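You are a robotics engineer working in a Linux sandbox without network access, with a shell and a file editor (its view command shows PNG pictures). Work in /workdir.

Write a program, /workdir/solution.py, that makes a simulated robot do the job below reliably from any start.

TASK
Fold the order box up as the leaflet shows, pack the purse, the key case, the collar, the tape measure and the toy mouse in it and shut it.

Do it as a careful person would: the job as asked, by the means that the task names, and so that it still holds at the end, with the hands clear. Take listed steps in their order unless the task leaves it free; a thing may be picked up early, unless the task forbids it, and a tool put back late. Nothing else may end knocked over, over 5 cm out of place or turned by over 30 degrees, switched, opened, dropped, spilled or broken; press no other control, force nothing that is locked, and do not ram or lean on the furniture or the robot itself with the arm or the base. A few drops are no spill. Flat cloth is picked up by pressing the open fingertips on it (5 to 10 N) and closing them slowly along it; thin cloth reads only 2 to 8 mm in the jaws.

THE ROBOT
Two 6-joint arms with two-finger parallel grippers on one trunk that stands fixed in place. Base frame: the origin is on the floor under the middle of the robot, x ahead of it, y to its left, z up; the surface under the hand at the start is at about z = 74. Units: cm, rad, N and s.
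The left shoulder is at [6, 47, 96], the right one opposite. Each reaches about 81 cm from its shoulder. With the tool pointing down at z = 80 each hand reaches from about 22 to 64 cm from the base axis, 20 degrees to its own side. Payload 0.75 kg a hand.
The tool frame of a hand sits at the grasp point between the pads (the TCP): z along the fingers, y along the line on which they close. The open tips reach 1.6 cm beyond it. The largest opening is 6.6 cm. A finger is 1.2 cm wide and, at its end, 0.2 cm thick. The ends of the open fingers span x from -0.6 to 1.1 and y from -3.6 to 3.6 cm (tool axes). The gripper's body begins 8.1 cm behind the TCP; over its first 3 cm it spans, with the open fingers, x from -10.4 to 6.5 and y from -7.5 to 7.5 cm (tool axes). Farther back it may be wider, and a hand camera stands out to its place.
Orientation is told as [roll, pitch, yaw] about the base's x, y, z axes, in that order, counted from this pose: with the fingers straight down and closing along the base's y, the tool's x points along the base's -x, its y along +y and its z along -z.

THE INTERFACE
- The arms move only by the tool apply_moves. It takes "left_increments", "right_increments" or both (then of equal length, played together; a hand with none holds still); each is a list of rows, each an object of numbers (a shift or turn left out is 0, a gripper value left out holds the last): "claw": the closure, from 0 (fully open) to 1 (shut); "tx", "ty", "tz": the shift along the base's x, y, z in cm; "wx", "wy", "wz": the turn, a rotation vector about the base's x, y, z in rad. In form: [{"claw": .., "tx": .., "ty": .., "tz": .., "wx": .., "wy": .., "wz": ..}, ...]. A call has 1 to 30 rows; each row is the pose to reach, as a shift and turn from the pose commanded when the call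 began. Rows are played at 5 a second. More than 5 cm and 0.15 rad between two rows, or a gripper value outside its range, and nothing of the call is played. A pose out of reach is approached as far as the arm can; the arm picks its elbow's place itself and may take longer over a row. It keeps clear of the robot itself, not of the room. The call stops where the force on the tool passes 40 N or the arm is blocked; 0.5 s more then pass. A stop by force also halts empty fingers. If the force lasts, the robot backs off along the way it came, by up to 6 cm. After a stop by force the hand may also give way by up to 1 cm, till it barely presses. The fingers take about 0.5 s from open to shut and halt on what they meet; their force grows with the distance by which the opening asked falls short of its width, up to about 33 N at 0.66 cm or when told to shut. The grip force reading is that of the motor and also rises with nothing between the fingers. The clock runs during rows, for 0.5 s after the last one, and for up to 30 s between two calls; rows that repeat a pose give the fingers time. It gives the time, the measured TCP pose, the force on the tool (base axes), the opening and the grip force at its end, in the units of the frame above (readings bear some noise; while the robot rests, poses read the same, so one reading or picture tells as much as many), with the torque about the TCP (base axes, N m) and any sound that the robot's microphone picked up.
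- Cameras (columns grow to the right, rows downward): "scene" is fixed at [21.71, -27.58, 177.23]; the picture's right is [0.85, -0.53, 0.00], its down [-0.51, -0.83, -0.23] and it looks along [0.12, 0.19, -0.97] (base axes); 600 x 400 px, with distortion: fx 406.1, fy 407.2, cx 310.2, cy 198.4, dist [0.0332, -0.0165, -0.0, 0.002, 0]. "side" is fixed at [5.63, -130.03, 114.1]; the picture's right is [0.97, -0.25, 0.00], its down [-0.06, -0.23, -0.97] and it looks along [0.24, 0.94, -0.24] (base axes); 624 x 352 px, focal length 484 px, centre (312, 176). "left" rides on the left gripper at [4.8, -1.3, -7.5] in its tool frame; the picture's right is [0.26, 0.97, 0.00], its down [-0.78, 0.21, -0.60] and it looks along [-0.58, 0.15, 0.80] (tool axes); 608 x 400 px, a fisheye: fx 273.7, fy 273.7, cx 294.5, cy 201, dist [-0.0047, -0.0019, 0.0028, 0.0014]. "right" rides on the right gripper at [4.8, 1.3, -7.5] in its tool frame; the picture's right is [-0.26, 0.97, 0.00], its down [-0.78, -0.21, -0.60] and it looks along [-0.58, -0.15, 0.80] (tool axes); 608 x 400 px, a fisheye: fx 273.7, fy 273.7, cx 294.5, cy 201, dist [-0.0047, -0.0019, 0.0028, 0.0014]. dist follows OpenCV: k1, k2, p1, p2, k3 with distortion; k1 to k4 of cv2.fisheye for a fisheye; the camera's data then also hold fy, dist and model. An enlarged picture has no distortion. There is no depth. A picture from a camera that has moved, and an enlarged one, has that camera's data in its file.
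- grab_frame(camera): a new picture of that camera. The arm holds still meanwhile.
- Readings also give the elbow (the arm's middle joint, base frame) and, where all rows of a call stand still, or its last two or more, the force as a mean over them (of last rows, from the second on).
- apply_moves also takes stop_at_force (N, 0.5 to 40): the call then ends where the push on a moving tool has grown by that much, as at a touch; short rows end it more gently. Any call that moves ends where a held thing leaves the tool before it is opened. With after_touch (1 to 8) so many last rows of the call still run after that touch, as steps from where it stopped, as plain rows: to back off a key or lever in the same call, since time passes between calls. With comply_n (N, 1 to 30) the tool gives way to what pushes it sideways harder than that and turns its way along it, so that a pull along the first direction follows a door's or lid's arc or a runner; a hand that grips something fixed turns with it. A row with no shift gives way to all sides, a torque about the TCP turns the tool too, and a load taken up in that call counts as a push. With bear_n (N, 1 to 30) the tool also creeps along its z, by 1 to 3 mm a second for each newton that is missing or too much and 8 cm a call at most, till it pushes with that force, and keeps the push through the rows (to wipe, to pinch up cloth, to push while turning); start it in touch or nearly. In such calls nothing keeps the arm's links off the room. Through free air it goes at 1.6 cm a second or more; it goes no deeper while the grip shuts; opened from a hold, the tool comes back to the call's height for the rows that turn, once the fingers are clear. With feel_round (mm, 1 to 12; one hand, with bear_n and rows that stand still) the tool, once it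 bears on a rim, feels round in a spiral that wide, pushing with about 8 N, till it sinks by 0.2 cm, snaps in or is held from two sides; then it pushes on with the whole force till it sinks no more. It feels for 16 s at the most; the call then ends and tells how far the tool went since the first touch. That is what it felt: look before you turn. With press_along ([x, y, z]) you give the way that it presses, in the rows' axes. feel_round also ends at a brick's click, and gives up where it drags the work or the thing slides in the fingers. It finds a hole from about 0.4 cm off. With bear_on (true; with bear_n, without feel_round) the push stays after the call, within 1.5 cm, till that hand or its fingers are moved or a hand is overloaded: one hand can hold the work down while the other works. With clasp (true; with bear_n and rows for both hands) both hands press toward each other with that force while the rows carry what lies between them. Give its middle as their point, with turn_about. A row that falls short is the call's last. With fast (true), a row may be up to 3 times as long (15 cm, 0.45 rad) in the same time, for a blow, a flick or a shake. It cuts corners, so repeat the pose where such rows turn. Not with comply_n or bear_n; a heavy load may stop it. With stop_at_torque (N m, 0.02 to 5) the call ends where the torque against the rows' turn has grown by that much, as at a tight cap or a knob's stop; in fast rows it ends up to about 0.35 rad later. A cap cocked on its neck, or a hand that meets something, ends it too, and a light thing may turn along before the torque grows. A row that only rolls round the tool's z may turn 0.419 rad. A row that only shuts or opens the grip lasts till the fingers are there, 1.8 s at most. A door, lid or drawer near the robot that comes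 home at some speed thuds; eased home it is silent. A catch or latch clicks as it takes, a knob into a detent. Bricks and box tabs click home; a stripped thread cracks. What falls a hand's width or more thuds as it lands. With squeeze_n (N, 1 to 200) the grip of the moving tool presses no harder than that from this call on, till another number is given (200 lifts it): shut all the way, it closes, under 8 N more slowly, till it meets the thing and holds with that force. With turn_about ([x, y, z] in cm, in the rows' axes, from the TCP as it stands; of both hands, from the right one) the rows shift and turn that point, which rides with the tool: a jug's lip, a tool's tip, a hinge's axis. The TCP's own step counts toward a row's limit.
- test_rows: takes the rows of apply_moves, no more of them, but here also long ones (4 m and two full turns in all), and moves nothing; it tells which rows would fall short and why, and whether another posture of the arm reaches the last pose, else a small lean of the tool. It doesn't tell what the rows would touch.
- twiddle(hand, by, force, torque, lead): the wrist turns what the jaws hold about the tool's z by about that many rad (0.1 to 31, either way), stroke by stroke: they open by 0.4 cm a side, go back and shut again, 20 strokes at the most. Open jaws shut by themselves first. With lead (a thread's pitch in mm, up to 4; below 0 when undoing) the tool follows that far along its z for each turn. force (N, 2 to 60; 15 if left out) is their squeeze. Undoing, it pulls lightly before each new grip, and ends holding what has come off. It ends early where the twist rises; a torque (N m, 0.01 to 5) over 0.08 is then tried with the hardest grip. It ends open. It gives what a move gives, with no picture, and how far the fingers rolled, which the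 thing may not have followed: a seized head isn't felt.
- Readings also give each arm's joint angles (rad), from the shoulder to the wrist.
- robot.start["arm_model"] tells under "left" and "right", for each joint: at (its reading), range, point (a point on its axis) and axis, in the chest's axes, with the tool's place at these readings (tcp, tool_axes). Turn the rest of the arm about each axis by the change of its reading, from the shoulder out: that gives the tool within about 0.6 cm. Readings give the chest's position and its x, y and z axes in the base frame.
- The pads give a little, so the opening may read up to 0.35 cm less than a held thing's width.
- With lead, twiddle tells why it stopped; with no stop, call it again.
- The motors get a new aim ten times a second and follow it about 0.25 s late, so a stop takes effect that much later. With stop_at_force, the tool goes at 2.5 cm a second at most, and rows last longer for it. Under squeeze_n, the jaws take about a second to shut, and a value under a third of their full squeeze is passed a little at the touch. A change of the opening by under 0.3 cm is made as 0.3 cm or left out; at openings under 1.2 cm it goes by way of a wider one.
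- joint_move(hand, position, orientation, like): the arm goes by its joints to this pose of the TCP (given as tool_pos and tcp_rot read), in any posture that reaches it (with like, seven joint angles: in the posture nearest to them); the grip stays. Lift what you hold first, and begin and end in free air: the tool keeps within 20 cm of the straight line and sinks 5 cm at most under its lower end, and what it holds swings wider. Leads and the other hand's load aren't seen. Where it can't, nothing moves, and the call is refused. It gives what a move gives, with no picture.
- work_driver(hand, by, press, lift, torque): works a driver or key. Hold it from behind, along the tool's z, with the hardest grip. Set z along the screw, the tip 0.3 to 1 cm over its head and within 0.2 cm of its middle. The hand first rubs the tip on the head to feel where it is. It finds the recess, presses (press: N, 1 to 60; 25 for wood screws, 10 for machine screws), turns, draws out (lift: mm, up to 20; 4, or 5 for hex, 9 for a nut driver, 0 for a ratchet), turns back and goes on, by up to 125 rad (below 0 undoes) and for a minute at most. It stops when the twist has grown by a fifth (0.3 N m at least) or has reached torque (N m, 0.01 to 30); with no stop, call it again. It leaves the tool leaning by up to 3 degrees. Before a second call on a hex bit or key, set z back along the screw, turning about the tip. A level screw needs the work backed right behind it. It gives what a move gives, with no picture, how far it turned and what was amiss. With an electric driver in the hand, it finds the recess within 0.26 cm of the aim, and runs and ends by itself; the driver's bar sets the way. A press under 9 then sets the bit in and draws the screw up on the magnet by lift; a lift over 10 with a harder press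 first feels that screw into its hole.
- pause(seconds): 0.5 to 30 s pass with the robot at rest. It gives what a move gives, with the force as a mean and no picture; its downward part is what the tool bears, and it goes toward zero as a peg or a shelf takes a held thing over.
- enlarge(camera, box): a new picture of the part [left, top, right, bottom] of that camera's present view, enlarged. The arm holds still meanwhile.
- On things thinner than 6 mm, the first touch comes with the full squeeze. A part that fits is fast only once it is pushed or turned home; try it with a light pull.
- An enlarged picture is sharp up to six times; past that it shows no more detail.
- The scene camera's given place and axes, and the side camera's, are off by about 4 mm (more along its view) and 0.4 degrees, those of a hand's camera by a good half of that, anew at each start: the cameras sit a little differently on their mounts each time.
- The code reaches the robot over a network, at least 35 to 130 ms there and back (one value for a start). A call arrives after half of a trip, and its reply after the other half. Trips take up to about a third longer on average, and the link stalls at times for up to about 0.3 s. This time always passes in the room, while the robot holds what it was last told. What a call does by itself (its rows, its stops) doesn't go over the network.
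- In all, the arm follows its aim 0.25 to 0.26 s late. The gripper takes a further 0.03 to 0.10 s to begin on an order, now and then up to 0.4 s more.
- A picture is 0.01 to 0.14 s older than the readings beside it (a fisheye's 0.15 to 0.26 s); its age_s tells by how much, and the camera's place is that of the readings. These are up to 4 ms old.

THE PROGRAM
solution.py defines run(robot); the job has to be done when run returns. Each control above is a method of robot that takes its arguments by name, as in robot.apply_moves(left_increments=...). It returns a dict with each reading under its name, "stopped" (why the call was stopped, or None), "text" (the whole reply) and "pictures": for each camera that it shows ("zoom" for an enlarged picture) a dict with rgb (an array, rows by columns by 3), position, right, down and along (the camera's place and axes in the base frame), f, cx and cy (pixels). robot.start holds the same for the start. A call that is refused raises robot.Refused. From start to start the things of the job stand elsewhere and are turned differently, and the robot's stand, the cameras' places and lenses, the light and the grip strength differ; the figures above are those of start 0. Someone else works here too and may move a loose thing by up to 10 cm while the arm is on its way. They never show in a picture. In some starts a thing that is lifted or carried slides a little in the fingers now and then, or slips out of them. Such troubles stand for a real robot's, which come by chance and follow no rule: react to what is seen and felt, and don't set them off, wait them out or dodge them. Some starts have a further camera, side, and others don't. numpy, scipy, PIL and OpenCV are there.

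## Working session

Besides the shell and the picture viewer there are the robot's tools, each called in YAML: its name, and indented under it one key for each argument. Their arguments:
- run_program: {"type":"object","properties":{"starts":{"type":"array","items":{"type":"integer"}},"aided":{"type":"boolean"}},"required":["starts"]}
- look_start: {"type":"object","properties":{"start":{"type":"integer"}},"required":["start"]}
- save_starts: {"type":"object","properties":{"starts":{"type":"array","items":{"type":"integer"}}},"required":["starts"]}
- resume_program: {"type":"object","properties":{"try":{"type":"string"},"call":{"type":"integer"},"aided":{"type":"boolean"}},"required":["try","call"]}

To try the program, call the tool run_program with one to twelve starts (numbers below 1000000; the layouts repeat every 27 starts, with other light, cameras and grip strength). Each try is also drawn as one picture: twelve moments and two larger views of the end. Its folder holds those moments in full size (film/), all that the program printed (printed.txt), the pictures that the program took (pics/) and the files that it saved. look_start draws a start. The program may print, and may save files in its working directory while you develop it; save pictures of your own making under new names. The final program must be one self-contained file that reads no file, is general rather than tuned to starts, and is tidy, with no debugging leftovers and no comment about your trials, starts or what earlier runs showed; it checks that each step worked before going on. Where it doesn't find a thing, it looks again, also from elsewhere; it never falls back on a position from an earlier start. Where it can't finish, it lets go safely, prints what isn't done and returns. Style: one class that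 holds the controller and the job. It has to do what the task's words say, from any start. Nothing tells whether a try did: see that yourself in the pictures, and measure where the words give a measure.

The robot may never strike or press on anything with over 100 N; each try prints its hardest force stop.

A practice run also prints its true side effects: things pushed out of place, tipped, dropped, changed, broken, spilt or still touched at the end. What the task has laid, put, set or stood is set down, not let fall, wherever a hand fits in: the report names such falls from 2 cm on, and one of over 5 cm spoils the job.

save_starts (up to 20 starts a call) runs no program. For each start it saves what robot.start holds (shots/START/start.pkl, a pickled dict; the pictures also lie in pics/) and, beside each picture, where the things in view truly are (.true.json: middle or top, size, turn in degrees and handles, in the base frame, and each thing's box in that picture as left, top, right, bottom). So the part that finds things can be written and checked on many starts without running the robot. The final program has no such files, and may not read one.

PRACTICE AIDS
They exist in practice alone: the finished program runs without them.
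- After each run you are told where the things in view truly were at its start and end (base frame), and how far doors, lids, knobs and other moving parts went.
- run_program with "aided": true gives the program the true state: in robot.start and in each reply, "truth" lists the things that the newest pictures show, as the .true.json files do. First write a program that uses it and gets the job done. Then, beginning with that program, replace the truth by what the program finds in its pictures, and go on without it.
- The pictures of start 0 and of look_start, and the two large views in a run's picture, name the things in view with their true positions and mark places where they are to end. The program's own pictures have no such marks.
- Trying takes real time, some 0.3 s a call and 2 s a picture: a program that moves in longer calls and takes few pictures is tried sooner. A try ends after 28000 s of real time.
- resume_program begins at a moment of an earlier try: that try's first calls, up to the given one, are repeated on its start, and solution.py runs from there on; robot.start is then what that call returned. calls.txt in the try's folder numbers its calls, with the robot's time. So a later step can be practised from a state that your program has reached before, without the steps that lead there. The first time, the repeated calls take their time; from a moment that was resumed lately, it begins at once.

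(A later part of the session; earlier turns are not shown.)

```bash
cd /workdir; cat dev/devbase.py dev/x7.py dev/mk.sh dev/mont.py dev/lib.py; ls runs/074_start3 runs/074_start3/film; ls runs/074_start3/pics | wc -l
```

```text
import pickle
np.set_printoptions(precision=2, suppress=True, linewidth=170)
class Counting:
    """robot proxy that counts calls and keeps the truth"""
    def __init__(s, robot, n=0, truth=None):
        s._r=robot; s.n=n; s.truth=truth or {}; s.start=robot.start; s.Refused=robot.Refused; s._note(robot.start)
    def _note(s,r):
        for t in r.get('truth',[]): s.truth[t['name']]=dict(t,n=s.n)
    def __getattr__(s,k):
        f=getattr(s._r,k)
        def call(**kw):
            r=f(**kw); s.n+=1; s._note(r)
            if k=='apply_moves':
                odd=[l for l in r['text'].split('\n') if l and not l.startswith(('left_','right_','chest','time','stops so far','left joints','right joints'))]
                if odd: print('NOTE',s.n,odd)
            return r
        return call
class Dev(BoxJob):
    carrying=False
    def save(s,tag):
        st={k:v for k,v in vars(s).items() if k not in('robot','reply')}
        pickle.dump((st,s.robot.n,s.robot.truth),open(f'st_{tag}.pkl','wb')); print('SAVED',tag,'call',s.robot.n,'t',s.reply['time'])
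    @classmethod
    def load(c,robot,run,tag):
        st,n,truth=pickle.load(open(f'/workdir/runs/{run}/st_{tag}.pkl','rb'))
        s=c.__new__(c); s.__dict__.update(st); s.robot=Counting(robot,n,truth); s.reply=robot.start
        for h,a in s.arms.items():
            if not hasattr(a,'last'): s.settle(h)
            if not hasattr(a,'lost'): a.lost=False
            if not hasattr(a,'parked'): a.parked=False
        for k,v in dict(folds=dict.fromkeys(PANELS,0.),holder=None,standing=False,leaflet=60.).items(): s.__dict__.setdefault(k,v)
        return s
    def tf(s):
        return ' '.join(''.join(w[0] for w in k[10:].split()).upper()+str(round(v['now']))+('?' if v.get('n',0)<s.robot.n-1 else '') for k,v in sorted(s.robot.truth.items(),key=lambda kv:kv[0].split()[-1]) if 'now' in v and abs(v['now'])>1.5 and (not getattr(s,'only',0) or any(w in k for w in s.only)))
    def see(s,tag='',P=None,cam='side',half=16,both=0):
        if both:
            s.overhead(s.at(0,-8,5),22)
        c=s.__dict__.get('side') if cam=='side' else None
        P=s.at(0,0,2) if P is None else P
        if c is None: s.overhead(P,half)
        else:
            size=np.array(c.image.shape[1::-1],float); h=size*min(.5,c.fx*half/np.linalg.norm(P-c.position)/size[1])
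            m=np.clip(project(c,P),h,size-h); s.robot.enlarge(camera='side',box=np.r_[m-h,m+h].round().astype(int).tolist())
        t=s.robot.truth.get('order box',{})
        print(tag,t.get('centre'),round(t.get('yaw',0)%360-180),t.get('tilt'),s.tf(),s.wall())
    def wall(s):
        T=s.robot.truth; l=T.get('order box lid')
        if not l or l.get('n',0)<s.robot.n-1: return ''
        d=(np.array(l['centre'])-T['order box']['centre'])@turn(np.radians(T['order box']['yaw']-180)*UP); B=np.radians(l['now'])
        return 'A%.0f'%np.degrees(np.arctan2(d[2],-d[1]-8.45)-np.arctan2(8.05*np.sin(B),5.55+8.05*np.cos(B)))
    def true_pose(s):
        if getattr(s,'dry',0): return
        s.overhead(s.at(0,-10),28); T=s.robot.truth; c=np.array(T['order box']['centre'][:2]); d=c-T['order box lid']['centre'][:2] if abs(T['order box back wall']['now'])<3 else None
        yaw=np.radians(T['order box']['yaw']%360-180) if d is None else np.arctan2(-d[0],d[1]); b=s.box; s.box=np.r_[c,yaw]; print('true pose',s.box*[1,1,57.3],'off',(s.box-b)*[1,1,57.3],s.tf())
    def peek(s,h,tag,edge,outer):
        if getattr(s,'dry',0) or not getattr(s,'verbose',0): return
        s.overhead(s.at(*edge),9); o,i=s.local(s.tip(h,outer)),s.local(s.tip(h,-outer)); k=int(abs(edge[1])>15 and abs(edge[0])<9)
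        n={(1,0):['left side'],(-1,0):['right side'],(1,1):['left lid wing'],(-1,1):['right lid wing']}[(np.sign(edge[0]),int(edge[1]<-15))] if not k else ['wall top','inner wall'] if edge[1]>0 else ['lid flap']
        print(f'  {tag:6s}',[s.robot.truth['order box '+m]['now'] for m in n],f'O {o[k]:.2f} {o[2]:.2f} I {i[k]:.2f} {i[2]:.2f} w {s.reply[h+"_grip_width"]:.2f} g {s.reply[h+"_grip_force"]:.1f} F {np.linalg.norm(s.reply[h+"_ft_force"]):.0f}')
    def show(s,h,tag='',finger=0):
        print(tag,h[0],'tip',s.local(s.tip(h,finger)),'err',s.local(s.tip(h,finger))-s.local(s.aim(h,finger)),'F',np.array(s.reply[h+'_ft_force']),'w',s.reply[h+'_grip_width'],s.reply.get(h+'_grip_force'))
def fresh(robot):
    j=Dev(Counting(robot))
    if 'side' in robot.start['pictures']: j.side=j.camera(robot.start['pictures']['side'])
    return j
SHORT={'inner wall':'inner wall','wall top':'wall top','front wall':'front wall','back wall':'back wall','lid':'lid','flap':'lid flap'}
for _a,_b in (('far','left'),('near','right')): SHORT.update({_a+' wall':_b+' side',_a+' front ear':_b+' front ear',_a+' back ear':_b+' back ear',_a+' wing':_b+' lid wing'})
def _look(s):
    BoxJob.look(s); T=s.robot.truth; t=T.get('order box')
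    s.__dict__.setdefault('looks',0); s.looks+=1
    if not t: print('look',s.robot.n,s.box*[1,1,57.3],s.quality[:2],{k:round(v) for k,v in s.seen.items() if abs(v)>2}); return
    e=s.box[:2]-t['centre'][:2]; s.__dict__.setdefault('gauge',e)
    ab=lambda k:''.join(w[0] for w in k.split()).upper()+('g' if 'wing' in k else '')
    out=[]
    for k,n in SHORT.items():
        v=T.get('order box '+n,{}); now=v.get('now',0)
        if (abs(now)>2 or s.folds[k]) and not (s.__dict__.setdefault('told',{}).get(k,(99,))[0]-now)**2<4: out.append(f"{ab(k)}{now:.0f}{'?' if v.get('n',0)<s.robot.n else ''}/{s.seen[k]:.0f}"); s.told[k]=(now,)
    print(f'look {s.robot.n} t{s.reply["time"]:.0f}',s.box*[1,1,57.3],'err',e-s.gauge,f'{(np.degrees(s.box[2])-t["yaw"])%360-180:.1f} q{s.quality[1]}/{s.quality[0]}',*out)
Dev.look=_look
_see=Dev.see; Dev.see=lambda s,*a,**k:_see(s,*a,**k) if getattr(s,'verbose',0) else None
_show=Dev.show; Dev.show=lambda s,*a,**k:_show(s,*a,**k) if getattr(s,'verbose',0) else None
STAGES=('prepare','clear_room','start_creases','raise_sides','turn_ears','lock_front','ready_lid','raise_back','pack','close')
def stages(j,first='prepare',last='close'):
    for k in STAGES[STAGES.index(first):STAGES.index(last)+1]:
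        print('==',k)
        try: getattr(j,k)()
        except Trouble as e: print('FAILED',k,e); return
        j.save(k)
import contextlib
def run(robot):
    with open('log.txt','w',buffering=1) as f, contextlib.redirect_stdout(f):
        stages(fresh(robot))
#!/bin/bash
cd /workdir; cat src/[0-8]*.py dev/devbase.py dev/$1.py > solution.py; python3 -m py_compile solution.py
#!/usr/bin/env python3
# mont.py run [cols] [scale] [selection...]  -> dev/v.png
import sys,glob,cv2,numpy as np,os
run=sorted(glob.glob(f'/workdir/runs/*{sys.argv[1]}_*'))[-1] if not os.path.isdir(sys.argv[1]) else sys.argv[1]
cols=int(sys.argv[2]); sc=float(sys.argv[3])
fs=[f for f in sorted(glob.glob(run+'/pics/*.png'),key=lambda f:int(os.path.basename(f).split('_')[0])) if not os.path.basename(f).startswith('000')]
sel=sys.argv[4:]
if sel:
    out=[]
    for s in sel:
        if ':' in s:
            a=[int(x) if x else None for x in s.split(':')]; out+=fs[slice(*a)]
        elif s.lstrip('-').isdigit(): out.append(fs[int(s)])
        else: out+=sorted(glob.glob(run+'/'+s))
    fs=out
W,H=int(610*sc),int(400*sc); ims=[]
for f in fs:
    im=cv2.imread(f); k=min(W/im.shape[1],H/im.shape[0]); im=cv2.resize(im,None,fx=k,fy=k,interpolation=cv2.INTER_AREA)
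    t=np.zeros((H,W,3),np.uint8); t[:im.shape[0],:im.shape[1]]=im[:H,:W]
    cv2.putText(t,os.path.basename(f)[:-4],(3,14),0,0.45,(0,0,255),1); ims.append(t)
while len(ims)%cols: ims.append(np.zeros((H,W,3),np.uint8))
cv2.imwrite('/workdir/dev/v.png',np.vstack([np.hstack(ims[i:i+cols]) for i in range(0,len(ims),cols)]))
print(run,len(fs))
import json,glob,numpy as np,cv2,sys,pickle,os
sys.dont_write_bytecode=True
exec(''.join(open(f).read() for f in sorted(glob.glob('/workdir/src/[0-8]*.py')))+open('/workdir/dev/devbase.py').read())
class Nothing:
    start={}; Refused=RuntimeError
def state(run,tag='a'):
    return Dev.load(Nothing(),run,tag)
def data(run):
    D=pickle.load(open(f'/workdir/runs/{run}/data.pkl','rb'))
    for k,c in D.items():
        if hasattr(c,'image'): c.image=c.image.astype(np.float32)
    return D
NAMES=('purse','key case','collar','tape measure','toy mouse')
runs/074_start3:
calls.txt
film
film.png
log.txt
pics
printed.txt
solution.py
st_clear_room.pkl
st_close.pkl
st_lock_front.pkl
st_p.pkl
st_pack.pkl
st_prepare.pkl
st_q.pkl
st_raise_back.pkl
st_raise_sides.pkl
st_ready_lid.pkl
st_start_creases.pkl
st_turn_ears.pkl

runs/074_start3/film:
00_0s.png
01_36s.png
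02_77s.png
03_114s.png
04_172s.png
05_239s.png
06_377s.png
07_522s.png
08_670s.png
09_786s.png
10_973s.png
11_1117s.png
144
```

```bash
cd /workdir; cat runs/074_start3/log.txt | cut -c1-200
```

```text
== prepare
look 5 t6 [ 45.49 -15.11 -22.33] err [0. 0.] -0.3 q346/346
look 21 t36 [ 45.42 -16.75 -22.12] err [-0.07 -1.64] -0.1 q348/348
SAVED prepare call 38 t 64.5
== clear_room
  pick tape measure left lean 0 w 4.1 clash 0.0 shift [0.25 0.25] 0 score 0.92
  width 3.96
  put tape measure [59.  22.5] lean 0 clash 0.0 lift 3.0
  lies [-0.25  0.  ] score 0.93
  pick key case left lean 0 w 3.0 clash 0.0 shift [0.25 0.12] -3 score 0.85
  width 2.94
  put key case [33.5 20. ] lean 0 clash 0.0 lift 3.0
  lies [0. 0.] score 0.85
  pick purse left lean 0 w 4.2 clash 0.0 shift [0. 0.] 0 score 0.92
NOTE 66 ["left hand out of reach, approached as far as the arm can: row 4 (row 4: the arm would meet the robot's body; short by 0.4 cm and 0.0 rad)"]
  TROUBLE a move was stopped: out of reach
  pick purse left lean 0 w 4.2 clash 0.0 shift [ 0.12 -0.12] -3 score 0.92
  width 4.13
  put purse [46.5 24. ] lean 0 clash 0.0 lift 3.0
  lies [0.   0.25] score 0.89
look 85 t152 [ 45.64 -16.6  -21.86] err [ 0.15 -1.49] 0.1 q346/346
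SAVED clear_room call 85 t 151.7
== start_creases
look 93 t172 [ 41.23 -14.66  -4.9 ] err [ 0.14 -1.45] 0.1 q347/347
look 100 t188 [ 40.59 -14.88   1.28] err [ 0.09 -1.47] 0.3 q349/349
look 107 t204 [ 40.23 -14.73   3.58] err [ 0.13 -1.52] -0.4 q347/347
  level 1.2 [ 0.1  0.1  0.1  0.1 -0.6]
look 126 t248 [ 40.37 -16.7    4.1 ] err [ 0.17 -1.49] 0.1 q349/349 IW11?/12
crack inner wall True
look 133 t266 [ 45.29 -13.51   0.79] err [ 0.19 -1.5 ] -0.2 q347/347
  level 1.2 [ 0.2  0.3  0.  -0.1 -0.7]
look 152 t302 [ 46.71 -13.34  -0.14] err [ 0.12 -1.53] -0.1 q348/348 NW13?/13
crack near wall True
look 159 t318 [ 45.2  -13.03   0.39] err [ 0.11 -1.52] 0.4 q347/347
  level 2.1 [ 0.1 -0.5]
look 175 t352 [ 46.6  -12.91   1.14] err [ 0.21 -1.5 ] 0.1 q346/346 NWg13/13
crack near wing True
look 182 t370 [ 40.96 -13.15   1.74] err [ 0.17 -1.44] -0.3 q348/348
  level 1.2 [ 0.1  0.   0.   0.1 -0.5]
look 201 t411 [ 38.99 -13.35   1.76] err [ 0.19 -1.54] -0.2 q345/345 FW13?/11
crack far wall True
  level 0.9 [ 0.   0.  -0.  -0.  -0.  -0.6]
look 221 t452 [ 37.59 -13.12  -1.02] err [ 0.09 -1.51] -0.0 q348/348 FWg11?/11
crack far wing True
look 228 t469 [40.69 -8.46 -0.14] err [ 0.1  -1.45] -0.1 q348/348
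  level 1.5 [ 0.1  0.1  0.  -0.4]
look 246 t506 [40.79 -7.46 -0.02] err [ 0.1  -1.45] -0.0 q346/346 F12/12
crack flap True
SAVED start_creases call 246 t 506.2
== raise_sides
look 253 t522 [40.74 -8.4   0.08] err [ 0.15 -1.49] 0.1 q347/347
  tip angle 148 r 4.1 push 4.0
look 264 t567 [40.74 -8.33  0.72] err [ 0.04 -1.52] -0.3 q424/432 NW88/85 NFE-12/0 NBE-12/0
  tip angle 148 r 4.2 push 7.0
look 272 t605 [40.5  -8.34  0.14] err [ 0.   -1.53] 0.1 q291/324 FW94/94 FFE-32/0 FBE-32?/-0
SAVED raise_sides call 272 t 605.2
== turn_ears
look 280 t632 [40.44 -8.35 -0.06] err [ 0.05 -1.43] -0.1 q292/336 FW90/91 FBE87/85
look 288 t658 [40.42 -8.34  0.06] err [ 0.02 -1.53] 0.1 q349/395 NBE87/85
look 301 t699 [40.46 -8.31 -0.35] err [ 0.16 -1.5 ] -0.4 q221/280 NW86/90 NFE89/85
look 309 t725 [40.56 -8.32 -0.45] err [ 0.36 -1.51] -0.4 q252/289 FFE88/85
SAVED turn_ears call 309 t 725.2
== lock_front
NOTE 318 ['stopped in row 12 (left hand): the held thing left the tool; the commanded pose is now the measured one']
look 329 t773 [40.42 -8.47 -0.76] err [ 0.02 -1.46] 0.2 q334/347 IW105/90 WT73/90 FW90/88 NW90/92
SAVED lock_front call 329 t 773.3
== ready_lid
look 339 t800 [39.02  3.61  0.14] err [ 0.02 -1.48] 0.1 q376/402
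  tip angle 160 r 3.5 push 0.0
look 350 t833 [38.78  4.04  1.41] err [-0.01 -1.45] 0.4 q342/365 NWg93/95
  tip angle 168 r 3.6 push 4.0
look 359 t858 [38.76  4.07  1.35] err [ 0.06 -1.52] 0.4 q332/407 FWg99/101
  tip angle 121 r 3.4 push 3.0
look 368 t882 [38.72  4.47  1.21] err [ 0.02 -1.22] 0.2 q354/441 F67?/65
SAVED ready_lid call 368 t 881.8
== raise_back
look 387 t944 [38.53  4.84  0.95] err [-0.07 -0.84] -0.1 q368/401 IW61?/90 WT52?/90 FW51?/90 BW35?/34 L16?/-0 NW88?/86 NWg102?/95
SAVED raise_back call 387 t 943.6
== pack
  pick toy mouse left lean 0 w 3.1 clash 0.0 shift [ 0.   -0.12] 3 score 0.8
  width 2.67
  put toy mouse [38.5  4.8] lean 0 clash 0.0 lift 6.6
  lies [-0.25  0.75] score 0.69
  pick key case left lean 0 w 3.0 clash 0.0 shift [-0.12  0.  ] 0 score 0.85
  width 2.93
  put key case [43.2  1.5] lean 0 clash 0.4 lift 6.6
  lies [-0.25 -0.25] score 0.85
  pick purse left lean 0 w 4.2 clash 0.0 shift [-0.12  0.  ] 3 score 0.89
  width 4.15
  put purse [34.   1.6] lean 0 clash 0.0 lift 6.6
  lies [-0.38 -0.12] score 0.85
  pick tape measure left lean 0 w 4.1 clash 0.0 shift [ 0.   -0.12] 0 score 0.94
  width 3.95
  put tape measure [42.8  7.9] lean 0 clash 0.2 lift 6.6
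  lies [-0.12  0.25] score 0.97
  pick collar left lean 0 w 4.0 clash 0.0 shift [ 0.   -0.25] 0 score 0.87
  width 3.94
  put collar [34.2  7.8] lean 0 clash 0.0 lift 6.6
NOTE 444 ['stopped in row 5 (left hand): the force on the tool passed its limit at 54 N (the readings are from after the stop); the commanded pose is now the measured one']
  TROUBLE a move was stopped: stopped in row 5 (left hand): the force on the tool passed its limit at 54 N (the readings are from after the stop); the commanded pose is now the measured one
look 450 t1060 [38.95  5.11  1.57] err [-0.14  2.22] -0.4 q349/400 FW40?/89 BW33?/32
SAVED pack call 450 t 1060.5
== close
SAVED p call 459 t 1088.0
SAVED q call 463 t 1097.5
look 472 t1117 [39.26  3.85  1.27] err [ 0.06 -5.53] 0.3 q186/227 BW45?/88 L28?/88 NWg93?/95
SAVED close call 472 t 1116.7
```

```bash
cd /workdir; for s in 24 8; do echo "#### $s"; grep -v -e '^  pick' -e '^  width' -e '^  put' -e '^  lies' -e '^  level' -e '^  tip angle' runs/074_start$s/log.txt | cut -c1-170; done
```

```text
#### 24
== prepare
look 5 t6 [ 35.24 -13.48  -2.51] err [0. 0.] 0.5 q344/346
look 21 t36 [ 36.15 -13.88  -2.38] err [ 0.91 -0.4 ] 0.6 q348/348
SAVED prepare call 37 t 63.4
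== clear_room
look 75 t127 [ 36.46 -13.89  -1.98] err [ 1.22 -0.41] 1.0 q348/348
SAVED clear_room call 75 t 127.4
== start_creases
look 82 t143 [ 38.61 -14.97   0.94] err [ 1.27 -0.4 ] 0.9 q347/347
look 89 t159 [ 39.03 -14.91   3.55] err [ 1.19 -0.33] 0.5 q346/346
look 110 t202 [ 39.15 -16.89   4.49] err [ 1.2  -0.31] 0.5 q345/345 IW10?/12
crack inner wall True
look 117 t220 [ 40.25 -13.35   1.5 ] err [ 1.21 -0.37] 0.5 q347/347
look 135 t254 [ 41.97 -13.02   0.65] err [ 1.23 -0.34] 0.7 q296/296 NW13?/13
crack near wall True
look 142 t270 [ 40.45 -13.07   0.76] err [ 1.21 -0.29] 0.8 q347/347
look 160 t304 [ 41.86 -12.99   1.63] err [ 1.22 -0.31] 0.6 q285/285 NWg14/13
crack near wing False
look 167 t320 [ 40.24 -13.06   1.63] err [ 1.2  -0.28] 0.6 q348/348
look 183 t352 [ 41.56 -12.73   2.5 ] err [ 1.22 -0.35] 0.5 q302/302 NWg24/23
crack near wing False
look 201 t386 [ 42.06 -12.42   3.34] err [ 1.21 -0.35] 0.3 q263/294 NWg31/13
crack near wing False
look 208 t403 [ 39.71 -13.14   1.99] err [ 1.17 -0.36] 1.0 q315/349
look 229 t445 [ 37.03 -13.24   1.44] err [ 1.19 -0.36] 0.4 q268/269 FW2?/4
crack far wall False
look 236 t461 [ 39.91 -13.32   1.33] err [ 1.17 -0.35] 0.3 q314/346
look 256 t493 [ 37.52 -13.65   1.12] err [ 1.18 -0.37] 1.1 q264/265 FW15?/13
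crack far wall False
look 263 t510 [ 39.81 -13.12   0.13] err [ 1.17 -0.34] 1.1 q318/349
look 284 t543 [ 37.87 -13.32  -0.05] err [ 1.23 -0.35] 1.0 q258/260 FW25?/13
crack far wall False
look 305 t580 [ 36.5  -13.11  -4.26] err [ 1.16 -0.43] 0.7 q261/285 FWg0?/11
crack far wing False
look 312 t597 [ 39.44 -13.07  -2.2 ] err [ 1.2  -0.39] 0.8 q274/327
look 337 t637 [ 38.09 -12.61  -5.56] err [ 1.15 -0.33] 0.4 q255/278
crack far wing False
look 344 t654 [ 39.06 -13.29  -3.1 ] err [ 1.22 -0.31] 0.9 q257/282
look 369 t688 [ 37.52 -12.86  -6.73] err [ 1.18 -0.38] 0.3 q261/283
crack far wing False
look 376 t705 [38.42 -8.36 -6.39] err [ 1.07 -0.38] 0.6 q254/277
look 383 t721 [38.53 -8.13 -4.23] err [ 1.09 -0.35] 0.8 q264/273
look 390 t736 [38.73 -8.34 -3.25] err [ 1.09 -0.37] 0.8 q254/276
look 408 t768 [38.95 -6.54 -3.63] err [ 1.11 -0.36] 0.4 q260/282 F11/12
crack flap False
look 415 t784 [39.53 -8.   -0.55] err [ 1.09 -0.32] 0.4 q297/347
look 432 t816 [39.62 -5.73 -1.15] err [ 1.08 -0.35] 0.9 q300/347 F9/12
crack flap False
look 439 t831 [39.87 -8.31 -0.09] err [ 1.13 -0.33] 0.9 q296/347
look 459 t866 [39.69 -6.24 -0.28] err [ 1.15 -0.36] 0.7 q291/347 F19/13
crack flap True
SAVED start_creases call 459 t 865.5
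== raise_sides
look 466 t881 [39.69 -8.5  -0.05] err [ 1.15 -0.32] 0.9 q290/346
look 478 t927 [39.67 -8.41  0.47] err [ 1.03 -0.33] 0.5 q255/317 NW89/90 NFE-13/-0 NBE-13/-0
look 486 t965 [39.48 -8.39  0.01] err [ 1.04 -0.32] 1.0 q224/276 FW93/94 FFE-30/0 FBE-29?/0
SAVED raise_sides call 486 t 964.7
== turn_ears
look 494 t991 [39.23 -8.47 -1.27] err [ 1.08 -0.29] 0.7 q234/297 FW91/92 FBE89/85
look 502 t1016 [39.2  -8.46 -1.24] err [ 1.06 -0.28] 0.8 q244/310 NW85/90 NBE88/85
look 515 t1057 [39.14 -8.41 -1.87] err [ 1.   -0.33] 1.1 q246/303 NW88/90 NFE89/85
look 523 t1083 [39.04 -8.41 -1.46] err [ 1.   -0.34] 0.5 q266/325 FFE87/85
SAVED turn_ears call 523 t 1082.8
== lock_front
look 541 t1133 [39.08 -8.27 -1.72] err [ 1.04 -0.09] 0.3 q352/492 IW105/90 WT73/90 FW90/91 FFE90?/88 NW90/90
SAVED lock_front call 541 t 1132.7
== ready_lid
look 550 t1159 [38.96  3.77 -0.19] err [ 0.92 -0.25] 0.8 q333/410
look 563 t1193 [38.91  4.08 -0.33] err [ 0.86 -0.25] 0.7 q326/368 NWg96/95
look 571 t1216 [38.9   4.12 -0.33] err [ 0.86 -0.3 ] 0.7 q226/240
look 579 t1238 [38.89  4.58 -0.52] err [ 0.85 -0.04] 0.5 q243/260 F68/65
SAVED ready_lid call 579 t 1238.5
== raise_back
look 598 t1301 [38.4   4.85 -1.26] err [ 0.86 -0.07] 0.7 q331/364 IW61?/90 WT52?/90 FW50?/90 BW90?/33 L15?/1 NWg102?/95
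SAVED raise_back call 598 t 1300.8
== pack
  TROUBLE the tape measure is not in the fingers
look 669 t1424 [37.72  4.55 -5.71] err [0.88 0.22] 1.3 q352/388 IW59?/90 FW38?/90 BW31?/31 FW89?/90 FFE86?/85 NW88?/79 NFE84?/85
SAVED pack call 669 t 1423.5
== close
SAVED p call 677 t 1448.8
SAVED q call 681 t 1458.1
look 690 t1477 [37.85  5.64 -6.1 ] err [ 0.71 -1.78] 0.9 q214/220 IW62?/90 WT55/90 BW48?/89 L26?/89 F76?/90 NW90?/79 NFE88?/85 NWg96?/95
SAVED close call 690 t 1477.0
#### 8
== prepare
look 5 t6 [ 36.5  -26.89  30.57] err [0. 0.] -0.4 q250/287
look 21 t36 [ 35.71 -27.24  30.24] err [-0.79 -0.35] -0.8 q290/290
SAVED prepare call 37 t 63.8
== clear_room
look 99 t178 [ 36.31 -26.94  30.64] err [-0.19 -0.05] -0.4 q284/284
SAVED clear_room call 99 t 178.0
== start_creases
look 106 t198 [ 39.03 -17.37  11.82] err [-0.17 -0.08] -0.2 q346/346
look 113 t214 [ 39.72 -15.17   6.7 ] err [-0.17 -0.08] -0.3 q347/347
look 133 t258 [ 40.12 -17.18   7.47] err [-0.18  0.01] -0.5 q347/347 IW10?/11
crack inner wall True
look 140 t276 [ 44.37 -14.09   2.95] err [-0.12  0.  ] -0.0 q345/345
look 147 t292 [ 45.13 -13.02   0.51] err [-0.16 -0.03] -0.5 q347/347
look 164 t327 [ 46.52 -12.95   0.21] err [-0.17 -0.06] 0.2 q347/347 NW13?/13
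crack near wall True
look 182 t361 [ 47.48 -12.65   2.57] err [-0.12 -0.06] -0.4 q346/346 NWg14/13
crack near wing True
look 189 t378 [ 41.13 -12.97   2.14] err [-0.17 -0.08] 0.1 q348/348
look 210 t421 [ 38.8 -13.2   2. ] err [-0.19 -0.01] -0.0 q297/297 FW12?/12
crack far wall True
look 217 t437 [ 40.9  -13.24   0.96] err [-0.2  -0.05] -0.0 q347/347
look 236 t478 [ 39.3  -13.02  -1.64] err [-0.2  -0.04] -0.6 q285/285 FWg7?/9
crack far wing False
look 256 t516 [ 37.88 -12.67  -4.16] err [-0.21 -0.08] -0.2 q285/285 FWg16?/14
crack far wing False
look 263 t532 [ 40.52 -13.03  -2.54] err [-0.18 -0.04] -0.5 q348/348
look 283 t569 [ 39.07 -12.66  -5.24] err [-0.13 -0.07] -0.2 q290/290 FWg22?/14
crack far wing False
look 290 t586 [40.27 -8.28 -2.84] err [-0.12 -0.09] 0.2 q340/340
look 297 t602 [40.35 -8.2  -1.43] err [-0.14 -0.02] -0.4 q347/347
look 315 t638 [40.7  -6.52 -1.66] err [-0.1  -0.03] 0.3 q347/347 F12/11
crack flap True
SAVED start_creases call 315 t 638.3
== raise_sides
look 322 t654 [40.74 -8.45 -0.34] err [-0.16 -0.06] -0.3 q348/348
look 334 t700 [40.81 -8.64 -0.22] err [-0.19 -0.05] -0.2 q308/313 NW88/90 NFE-10/-0 NBE-10/-0
look 342 t738 [40.68 -8.66 -0.65] err [-0.22 -0.07] 0.3 q268/274 FW93/94 FFE-28/0 FBE-28?/-0
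SAVED raise_sides call 342 t 738.0
== turn_ears
look 350 t764 [40.63 -8.67 -0.86] err [-0.27 -0.09] 0.1 q279/298 FW90/91 FBE88/85
look 358 t790 [40.63 -8.67 -0.83] err [-0.26 -0.09] 0.2 q291/306 NBE89/85
look 371 t830 [40.56 -8.61 -1.11] err [-0.24 -0.02] -0.1 q279/282 NFE90/85
look 379 t857 [40.48 -8.64 -0.9 ] err [-0.22 -0.05] 0.1 q285/296 FFE88/85
SAVED turn_ears call 379 t 856.7
== lock_front
NOTE 388 ['stopped in row 11 (left hand): the held thing left the tool; the commanded pose is now the measured one']
look 399 t904 [40.62 -8.8  -1.63] err [-0.18 -0.01] 0.4 q332/347 IW105/90 WT73/90 FW90/88 FFE90?/84
SAVED lock_front call 399 t 904.2
== ready_lid
look 409 t931 [39.41  3.53 -1.2 ] err [-0.19 -0.09] -0.2 q369/394
FAILED ready_lid the left hand does not reach [ 39.1 -11.9  76.1]
```

```bash
cd /workdir; for s in 25 16; do echo "#### $s"; grep -v -e '^  pick' -e '^  width' -e '^  put' -e '^  lies' -e '^  level' -e '^  tip angle' runs/074_start$s/log.txt | cut -c1-170; done; sed -n 305,392p runs/074_start3/calls.txt | cut -c1-150
```

```text
#### 25
== prepare
look 5 t6 [ 50.18 -16.04   1.52] err [0. 0.] -0.5 q346/346
look 21 t35 [ 49.95 -16.91   1.67] err [-0.23 -0.87] -0.3 q348/348
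SAVED prepare call 38 t 61.9
== clear_room
look 76 t128 [ 50.28 -16.71   2.15] err [ 0.11 -0.67] 0.1 q345/345
SAVED clear_room call 76 t 127.7
== start_creases
look 83 t146 [ 41.46 -15.     5.04] err [ 0.08 -0.66] 0.0 q317/317
look 90 t161 [ 39.97 -14.86   5.25] err [-0.   -0.62] 0.2 q310/311
look 110 t204 [ 40.04 -16.37   5.49] err [ 0.07 -0.63] 0.5 q313/314 IW11?/12
crack inner wall True
look 117 t222 [ 45.21 -13.43   1.6 ] err [ 0.03 -0.69] -0.4 q345/345
look 135 t257 [ 46.62 -13.29   0.96] err [ 0.04 -0.65] -0.0 q347/347 NW14?/14
crack near wall True
look 142 t273 [ 45.23 -13.07   0.59] err [ 0.05 -0.63] -0.4 q346/346
look 159 t306 [ 46.56 -12.96   0.95] err [ 0.08 -0.62] -0.1 q347/347 NWg14/13
crack near wing True
look 166 t323 [ 40.82 -13.03   2.15] err [ 0.04 -0.69] 0.2 q316/316
look 187 t365 [ 39.05 -13.16   1.84] err [ 0.07 -0.72] -0.2 q307/307 FW12?/12
crack far wall True
look 207 t406 [ 37.93 -12.87  -0.6 ] err [ 0.05 -0.63] 0.4 q300/300 FWg7?/11
crack far wing False
look 214 t422 [ 40.72 -13.18  -0.23] err [ 0.05 -0.64] -0.2 q315/315
look 234 t459 [ 39.56 -12.85  -2.89] err [ 0.08 -0.71] 0.1 q310/310 FWg16?/13
crack far wing False
look 254 t490 [ 38.57 -12.55  -5.09] err [-0.01 -0.71] -0.1 q298/298 FWg24?/14
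crack far wing False
look 261 t507 [40.66 -8.23 -2.06] err [-0.02 -0.69] -0.1 q316/316
look 279 t543 [41.01 -6.73 -2.22] err [ 0.03 -0.69] -0.2 q317/317 F12/13
crack flap True
SAVED start_creases call 279 t 543.0
== raise_sides
look 286 t559 [40.62 -8.35 -0.45] err [ 0.05 -0.71] 0.6 q315/315
look 298 t604 [40.73 -8.32 -0.12] err [ 0.05 -0.68] -0.1 q358/451 NW89/89 NFE-13/0 NBE-13/-0
look 306 t642 [40.52 -8.34 -0.72] err [ 0.04 -0.7 ] 0.3 q332/418 FW92/93 FFE-23/-0 FBE-23?/-0
SAVED raise_sides call 306 t 642.1
== turn_ears
look 314 t669 [40.54 -8.33 -1.18] err [ 0.06 -0.69] -0.2 q370/413 FBE88/85
look 322 t695 [40.48 -8.29 -0.83] err [ 0.   -0.65] 0.2 q363/400 NBE88/85
look 335 t734 [40.35 -8.2  -1.21] err [-0.02 -0.66] -0.2 q336/361 NFE89/85
look 343 t760 [40.26 -8.2  -0.89] err [-0.02 -0.66] 0.1 q309/360 FW89/90 FFE88/85
SAVED turn_ears call 343 t 760.5
== lock_front
NOTE 352 ['stopped in row 11 (left hand): the held thing left the tool; the commanded pose is now the measured one']
look 363 t808 [40.69 -8.39 -2.29] err [ 0.31 -0.65] -0.3 q250/296 IW60/90 WT53?/90 FW50/90
SAVED lock_front call 363 t 808.0
== ready_lid
look 373 t835 [39.16  2.68  1.34] err [ 0.18 -0.68] -0.7 q283/352 IW54?/90 WT49?/90 FW40?/90
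look 380 t850 [38.95  4.32  0.66] err [ 0.08 -0.64] -0.3 q264/320 IW60?/90 WT55/90
look 392 t883 [38.85  4.5   1.06] err [ 0.07 -0.66] 0.1 q276/322 NWg94/95
look 401 t908 [38.82  4.53  1.09] err [ 0.14 -0.63] 0.1 q313/385 FWg98/99
look 409 t930 [38.76  4.92  0.94] err [ 0.08 -0.44] -0.1 q351/425 F66/64
SAVED ready_lid call 409 t 929.6
== raise_back
look 428 t991 [38.4   5.24  0.92] err [-0.08 -0.12] -0.1 q383/445 BW90?/34 L15?/-1 NWg103?/90
SAVED raise_back call 428 t 990.6
== pack
look 516 t1138 [76.57 44.63  0.07] err [41.29 41.98] 0.1 q203/210 IW55?/90 WT50?/90 FW14?/91 BW32?/34 FW59?/90 FFE94?/85 NWg94/95
SAVED pack call 516 t 1138.0
== close
FAILED close the left hand does not reach [76.6 54.1 84.8]
#### 16
== prepare
look 5 t7 [34.44  5.97 -3.8 ] err [0. 0.] 0.2 q330/331
look 21 t34 [35.33  6.34 -3.91] err [0.89 0.37] 0.1 q330/331
SAVED prepare call 38 t 63.8
== clear_room
look 68 t120 [35.62  6.12 -4.72] err [0.88 0.25] 0.3 q347/347
SAVED clear_room call 68 t 119.8
== start_creases
look 75 t141 [ 39.36 -13.29   3.01] err [0.82 0.24] 0.0 q310/310
look 82 t156 [ 39.93 -14.68   4.65] err [0.89 0.25] -0.3 q309/309
look 100 t199 [ 40.09 -16.14   5.18] err [0.84 0.29] 0.2 q297/297 IW10?/11
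crack inner wall True
look 107 t216 [ 42.2  -13.22   1.17] err [0.85 0.21] 0.2 q314/314
look 125 t251 [ 43.63 -13.03   0.85] err [0.88 0.31] -0.1 q313/313 NW13?/13
crack near wall True
look 132 t266 [ 42.17 -12.94   0.59] err [0.83 0.29] 0.6 q311/311
look 148 t299 [ 43.05 -12.77   0.36] err [0.9  0.27] 0.4 q316/316 NWg14/13
crack near wing True
look 155 t315 [ 40.84 -13.02   0.38] err [0.89 0.22] 0.4 q315/315
look 175 t356 [ 38.88 -13.05   0.3 ] err [0.84 0.28] 0.3 q262/262 FW12?/11
crack far wall True
look 182 t372 [ 40.81 -13.16  -0.1 ] err [0.87 0.27] -0.1 q311/311
look 199 t410 [ 39.55 -12.84  -1.37] err [0.81 0.29] -0.4 q298/298 FWg11?/11
crack far wing True
look 206 t427 [40.81 -8.48  0.07] err [0.87 0.25] 0.1 q345/345
look 228 t462 [40.9  -6.52  0.51] err [0.85 0.31] 0.5 q346/346 F0/2
crack flap False
look 235 t478 [40.84 -8.31  0.09] err [0.8  0.22] 0.1 q346/346
look 259 t510 [41.22 -7.13  0.26] err [0.87 0.3 ] 0.3 q345/345
crack flap False
look 266 t525 [40.91 -8.38 -0.48] err [0.86 0.25] 0.5 q346/346
look 289 t556 [41.09 -6.63 -0.36] err [0.84 0.3 ] -0.4 q346/346
crack flap False
SAVED start_creases call 289 t 556.4
== raise_sides
look 296 t572 [40.83 -8.34 -0.02] err [0.88 0.29] -0.0 q346/346
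look 308 t618 [40.84 -8.25  0.36] err [0.8  0.28] 0.4 q318/324 NW90/90 NFE-14/-0 NBE-14/-0
look 316 t656 [40.7  -8.25 -0.1 ] err [0.76 0.38] -0.1 q276/282 FW97/97 FFE-41/0 FBE-41/0
SAVED raise_sides call 316 t 656.0
== turn_ears
look 324 t682 [40.49 -8.25 -1.08] err [0.74 0.38] -0.1 q274/281 FBE0/85
look 332 t708 [40.51 -8.24 -0.97] err [0.77 0.3 ] 0.0 q290/296 NW88/90 NBE90/85
look 345 t748 [40.47 -8.26 -1.28] err [0.73 0.38] -0.3 q294/297 NFE87/85
look 353 t774 [40.37 -8.27 -1.05] err [0.73 0.37] -0.0 q321/325 FW91/92 FFE87/85
SAVED turn_ears call 353 t 774.4
== lock_front
NOTE 362 ['stopped in row 12 (left hand): the held thing left the tool; the commanded pose is now the measured one']
look 373 t826 [40.39 -9.74 -1.58] err [ 0.74 -0.91] 0.4 q311/333 IW105/90 WT73/90 FW90/76 FFE90?/86 NW90/89 NFE90/86
SAVED lock_front call 373 t 826.0
== ready_lid
look 383 t853 [39.5   3.24 -0.31] err [ 0.76 -0.32] -0.3 q341/413
look 390 t868 [39.05  4.43  0.13] err [ 0.8  -0.24] 0.1 q346/425
look 401 t900 [38.96  4.49  0.5 ] err [ 0.82 -0.27] 0.5 q305/363 NWg94/95
look 410 t925 [38.93  5.36  0.4 ] err [0.79 0.59] 0.4 q239/262 FWg99/101
look 418 t947 [38.91  4.94  0.14] err [ 0.77 -0.02] 0.1 q243/252
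SAVED ready_lid call 418 t 947.4
== raise_back
NOTE 431 ['stopped in row 8 (left hand): the force on the tool passed its limit at 40 N (the readings are from after the stop); the commanded pose is now the measured one
FAILED raise_back a move was stopped: stopped in row 8 (left hand): the force on the tool passed its limit at 40 N (the readings are from after the stop); the commanded p
305 714.2 s apply_moves
306 717.8 s pause
307 721.1 s apply_moves
308 725.2 s apply_moves
309 725.3 s enlarge
310 729.4 s apply_moves
311 730.6 s apply_moves
312 736.4 s apply_moves
313 739.0 s pause
314 741.2 s apply_moves
315 742.9 s apply_moves
316 747.5 s apply_moves
317 751.7 s apply_moves
318 754.9 s apply_moves
319 755.7 s apply_moves
320 756.7 s apply_moves
321 757.8 s apply_moves
322 759.4 s apply_moves
323 760.2 s joint_move
324 763.9 s apply_moves
325 764.9 s apply_moves
326 766.7 s apply_moves
327 768.4 s apply_moves
328 773.3 s apply_moves
329 773.4 s enlarge
330 776.2 s apply_moves
331 777.0 s joint_move
332 781.4 s apply_moves
333 786.5 s apply_moves
334 787.9 s apply_moves
335 789.2 s apply_moves
336 793.7 s apply_moves
337 795.9 s apply_moves
338 800.4 s apply_moves
339 800.5 s enlarge
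340 806.7 s apply_moves
341 808.1 s apply_moves
342 809.9 s apply_moves
343 813.8 s apply_moves
344 815.0 s apply_moves
345 820.0 s apply_moves
346 825.6 s pause
347 828.2 s apply_moves
348 829.2 s apply_moves
349 833.3 s apply_moves
350 833.4 s enlarge
351 837.6 s apply_moves
352 839.0 s apply_moves
353 844.0 s apply_moves
354 845.0 s apply_moves
355 850.6 s pause
356 853.2 s apply_moves
357 854.3 s apply_moves
358 858.3 s apply_moves
359 858.4 s enlarge
360 861.8 s apply_moves
361 863.2 s apply_moves
362 867.5 s apply_moves
363 868.5 s apply_moves
364 872.1 s pause
365 874.5 s apply_moves
366 876.9 s apply_moves
367 881.8 s apply_moves
368 881.9 s enlarge
369 886.6 s apply_moves
370 888.1 s apply_moves
371 889.9 s apply_moves
372 893.7 s apply_moves
373 895.4 s apply_moves
374 899.0 s apply_moves
375 903.0 s apply_moves
376 906.6 s pause
377 909.2 s apply_moves
378 911.0 s apply_moves
379 912.0 s apply_moves
380 918.3 s apply_moves
381 920.7 s apply_moves
382 924.9 s apply_moves
383 933.5 s pause
384 936.8 s apply_moves
385 939.2 s apply_moves
386 943.6 s apply_moves
387 943.7 s enlarge
388 948.4 s apply_moves
389 948.5 s grab_frame
390 950.0 s apply_moves
391 951.6 s apply_moves
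392 953.6 s apply_moves
```

View /workdir/runs/074_start3/film.png

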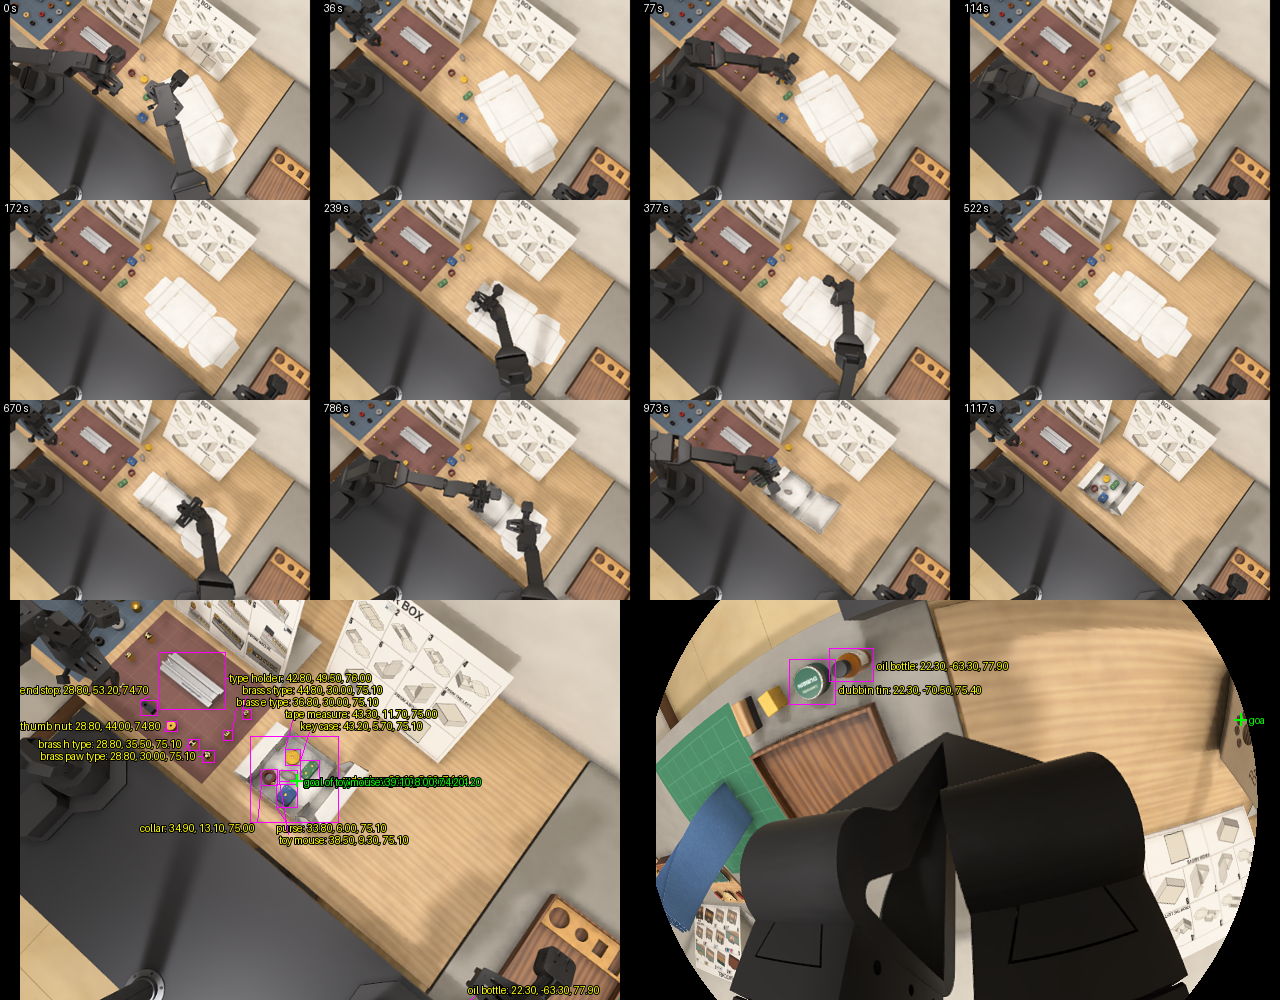

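```bash
cd /workdir; ls runs/074_start3/pics/*.png | tail -32 | xargs -n1 basename | tr '\n' ' '; python3 dev/mont.py runs/074_start3 3 0.9 -22:-16
```

```text
193_zoom.png 210_zoom.png 218_zoom.png 239_zoom.png 261_zoom.png 269_zoom.png 288_zoom.png 296_zoom.png 308_zoom.png 317_zoom.png 326_zoom.png 334_zoom.png 348_zoom.png 357_zoom.png 378_zoom.png 389_zoom.png 401_zoom.png 410_zoom.png 420_zoom.png 440_zoom.png 442_left.png 452_left.png 456_left.png 466_left.png 468_left.png 478_left.png 480_left.png 491_left.png 493_left.png 504_zoom.png 505_zoom.png 528_zoom.png runs/074_start3 6
```

View /workdir/dev/v.png

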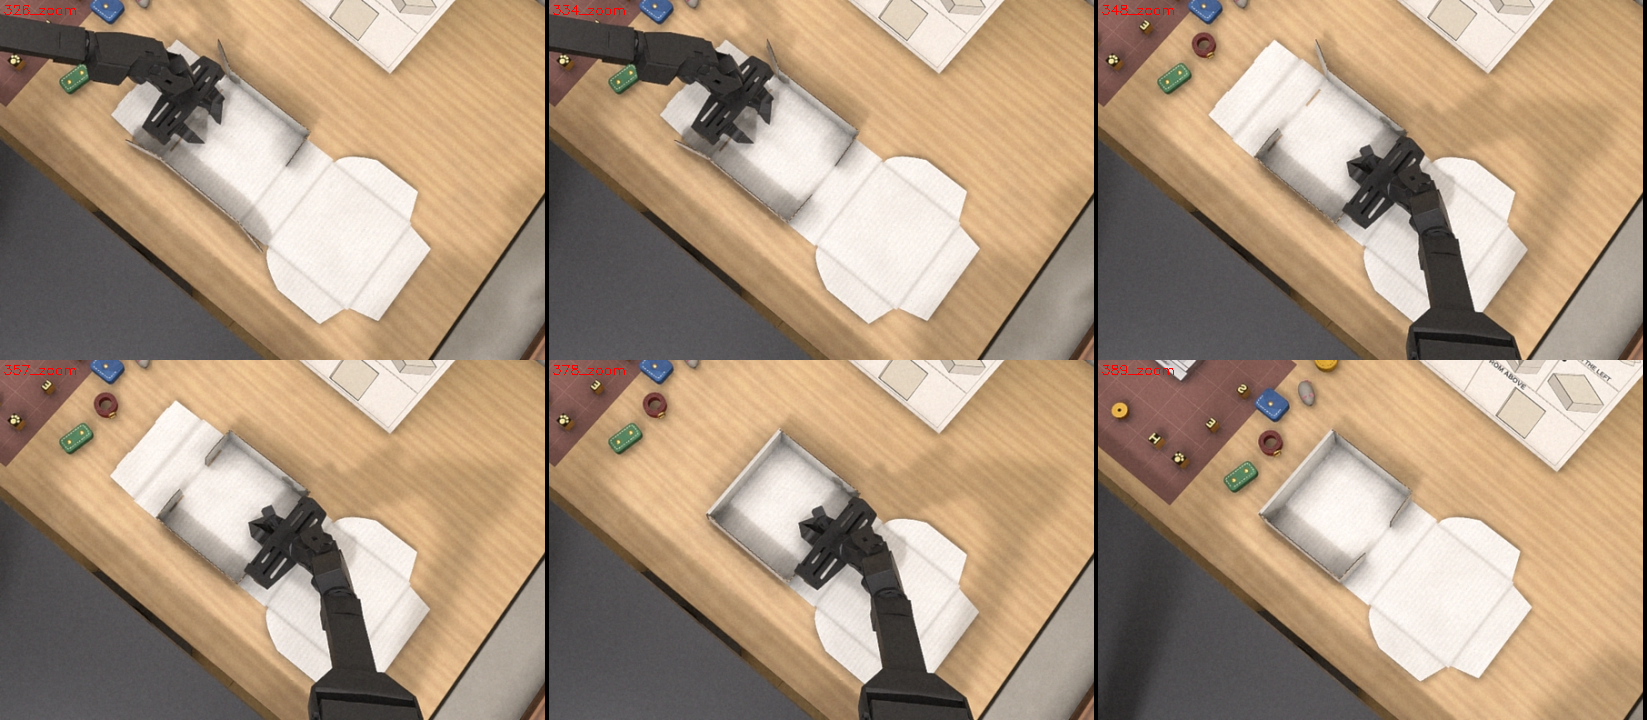

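```bash
cd /workdir; python3 dev/mont.py runs/074_start3 3 0.9 -16:-10; grep -n "heard" runs/074_start*/log.txt | head; grep -c . runs/074_start3/printed.txt
```

```text
runs/074_start3 6
0
```

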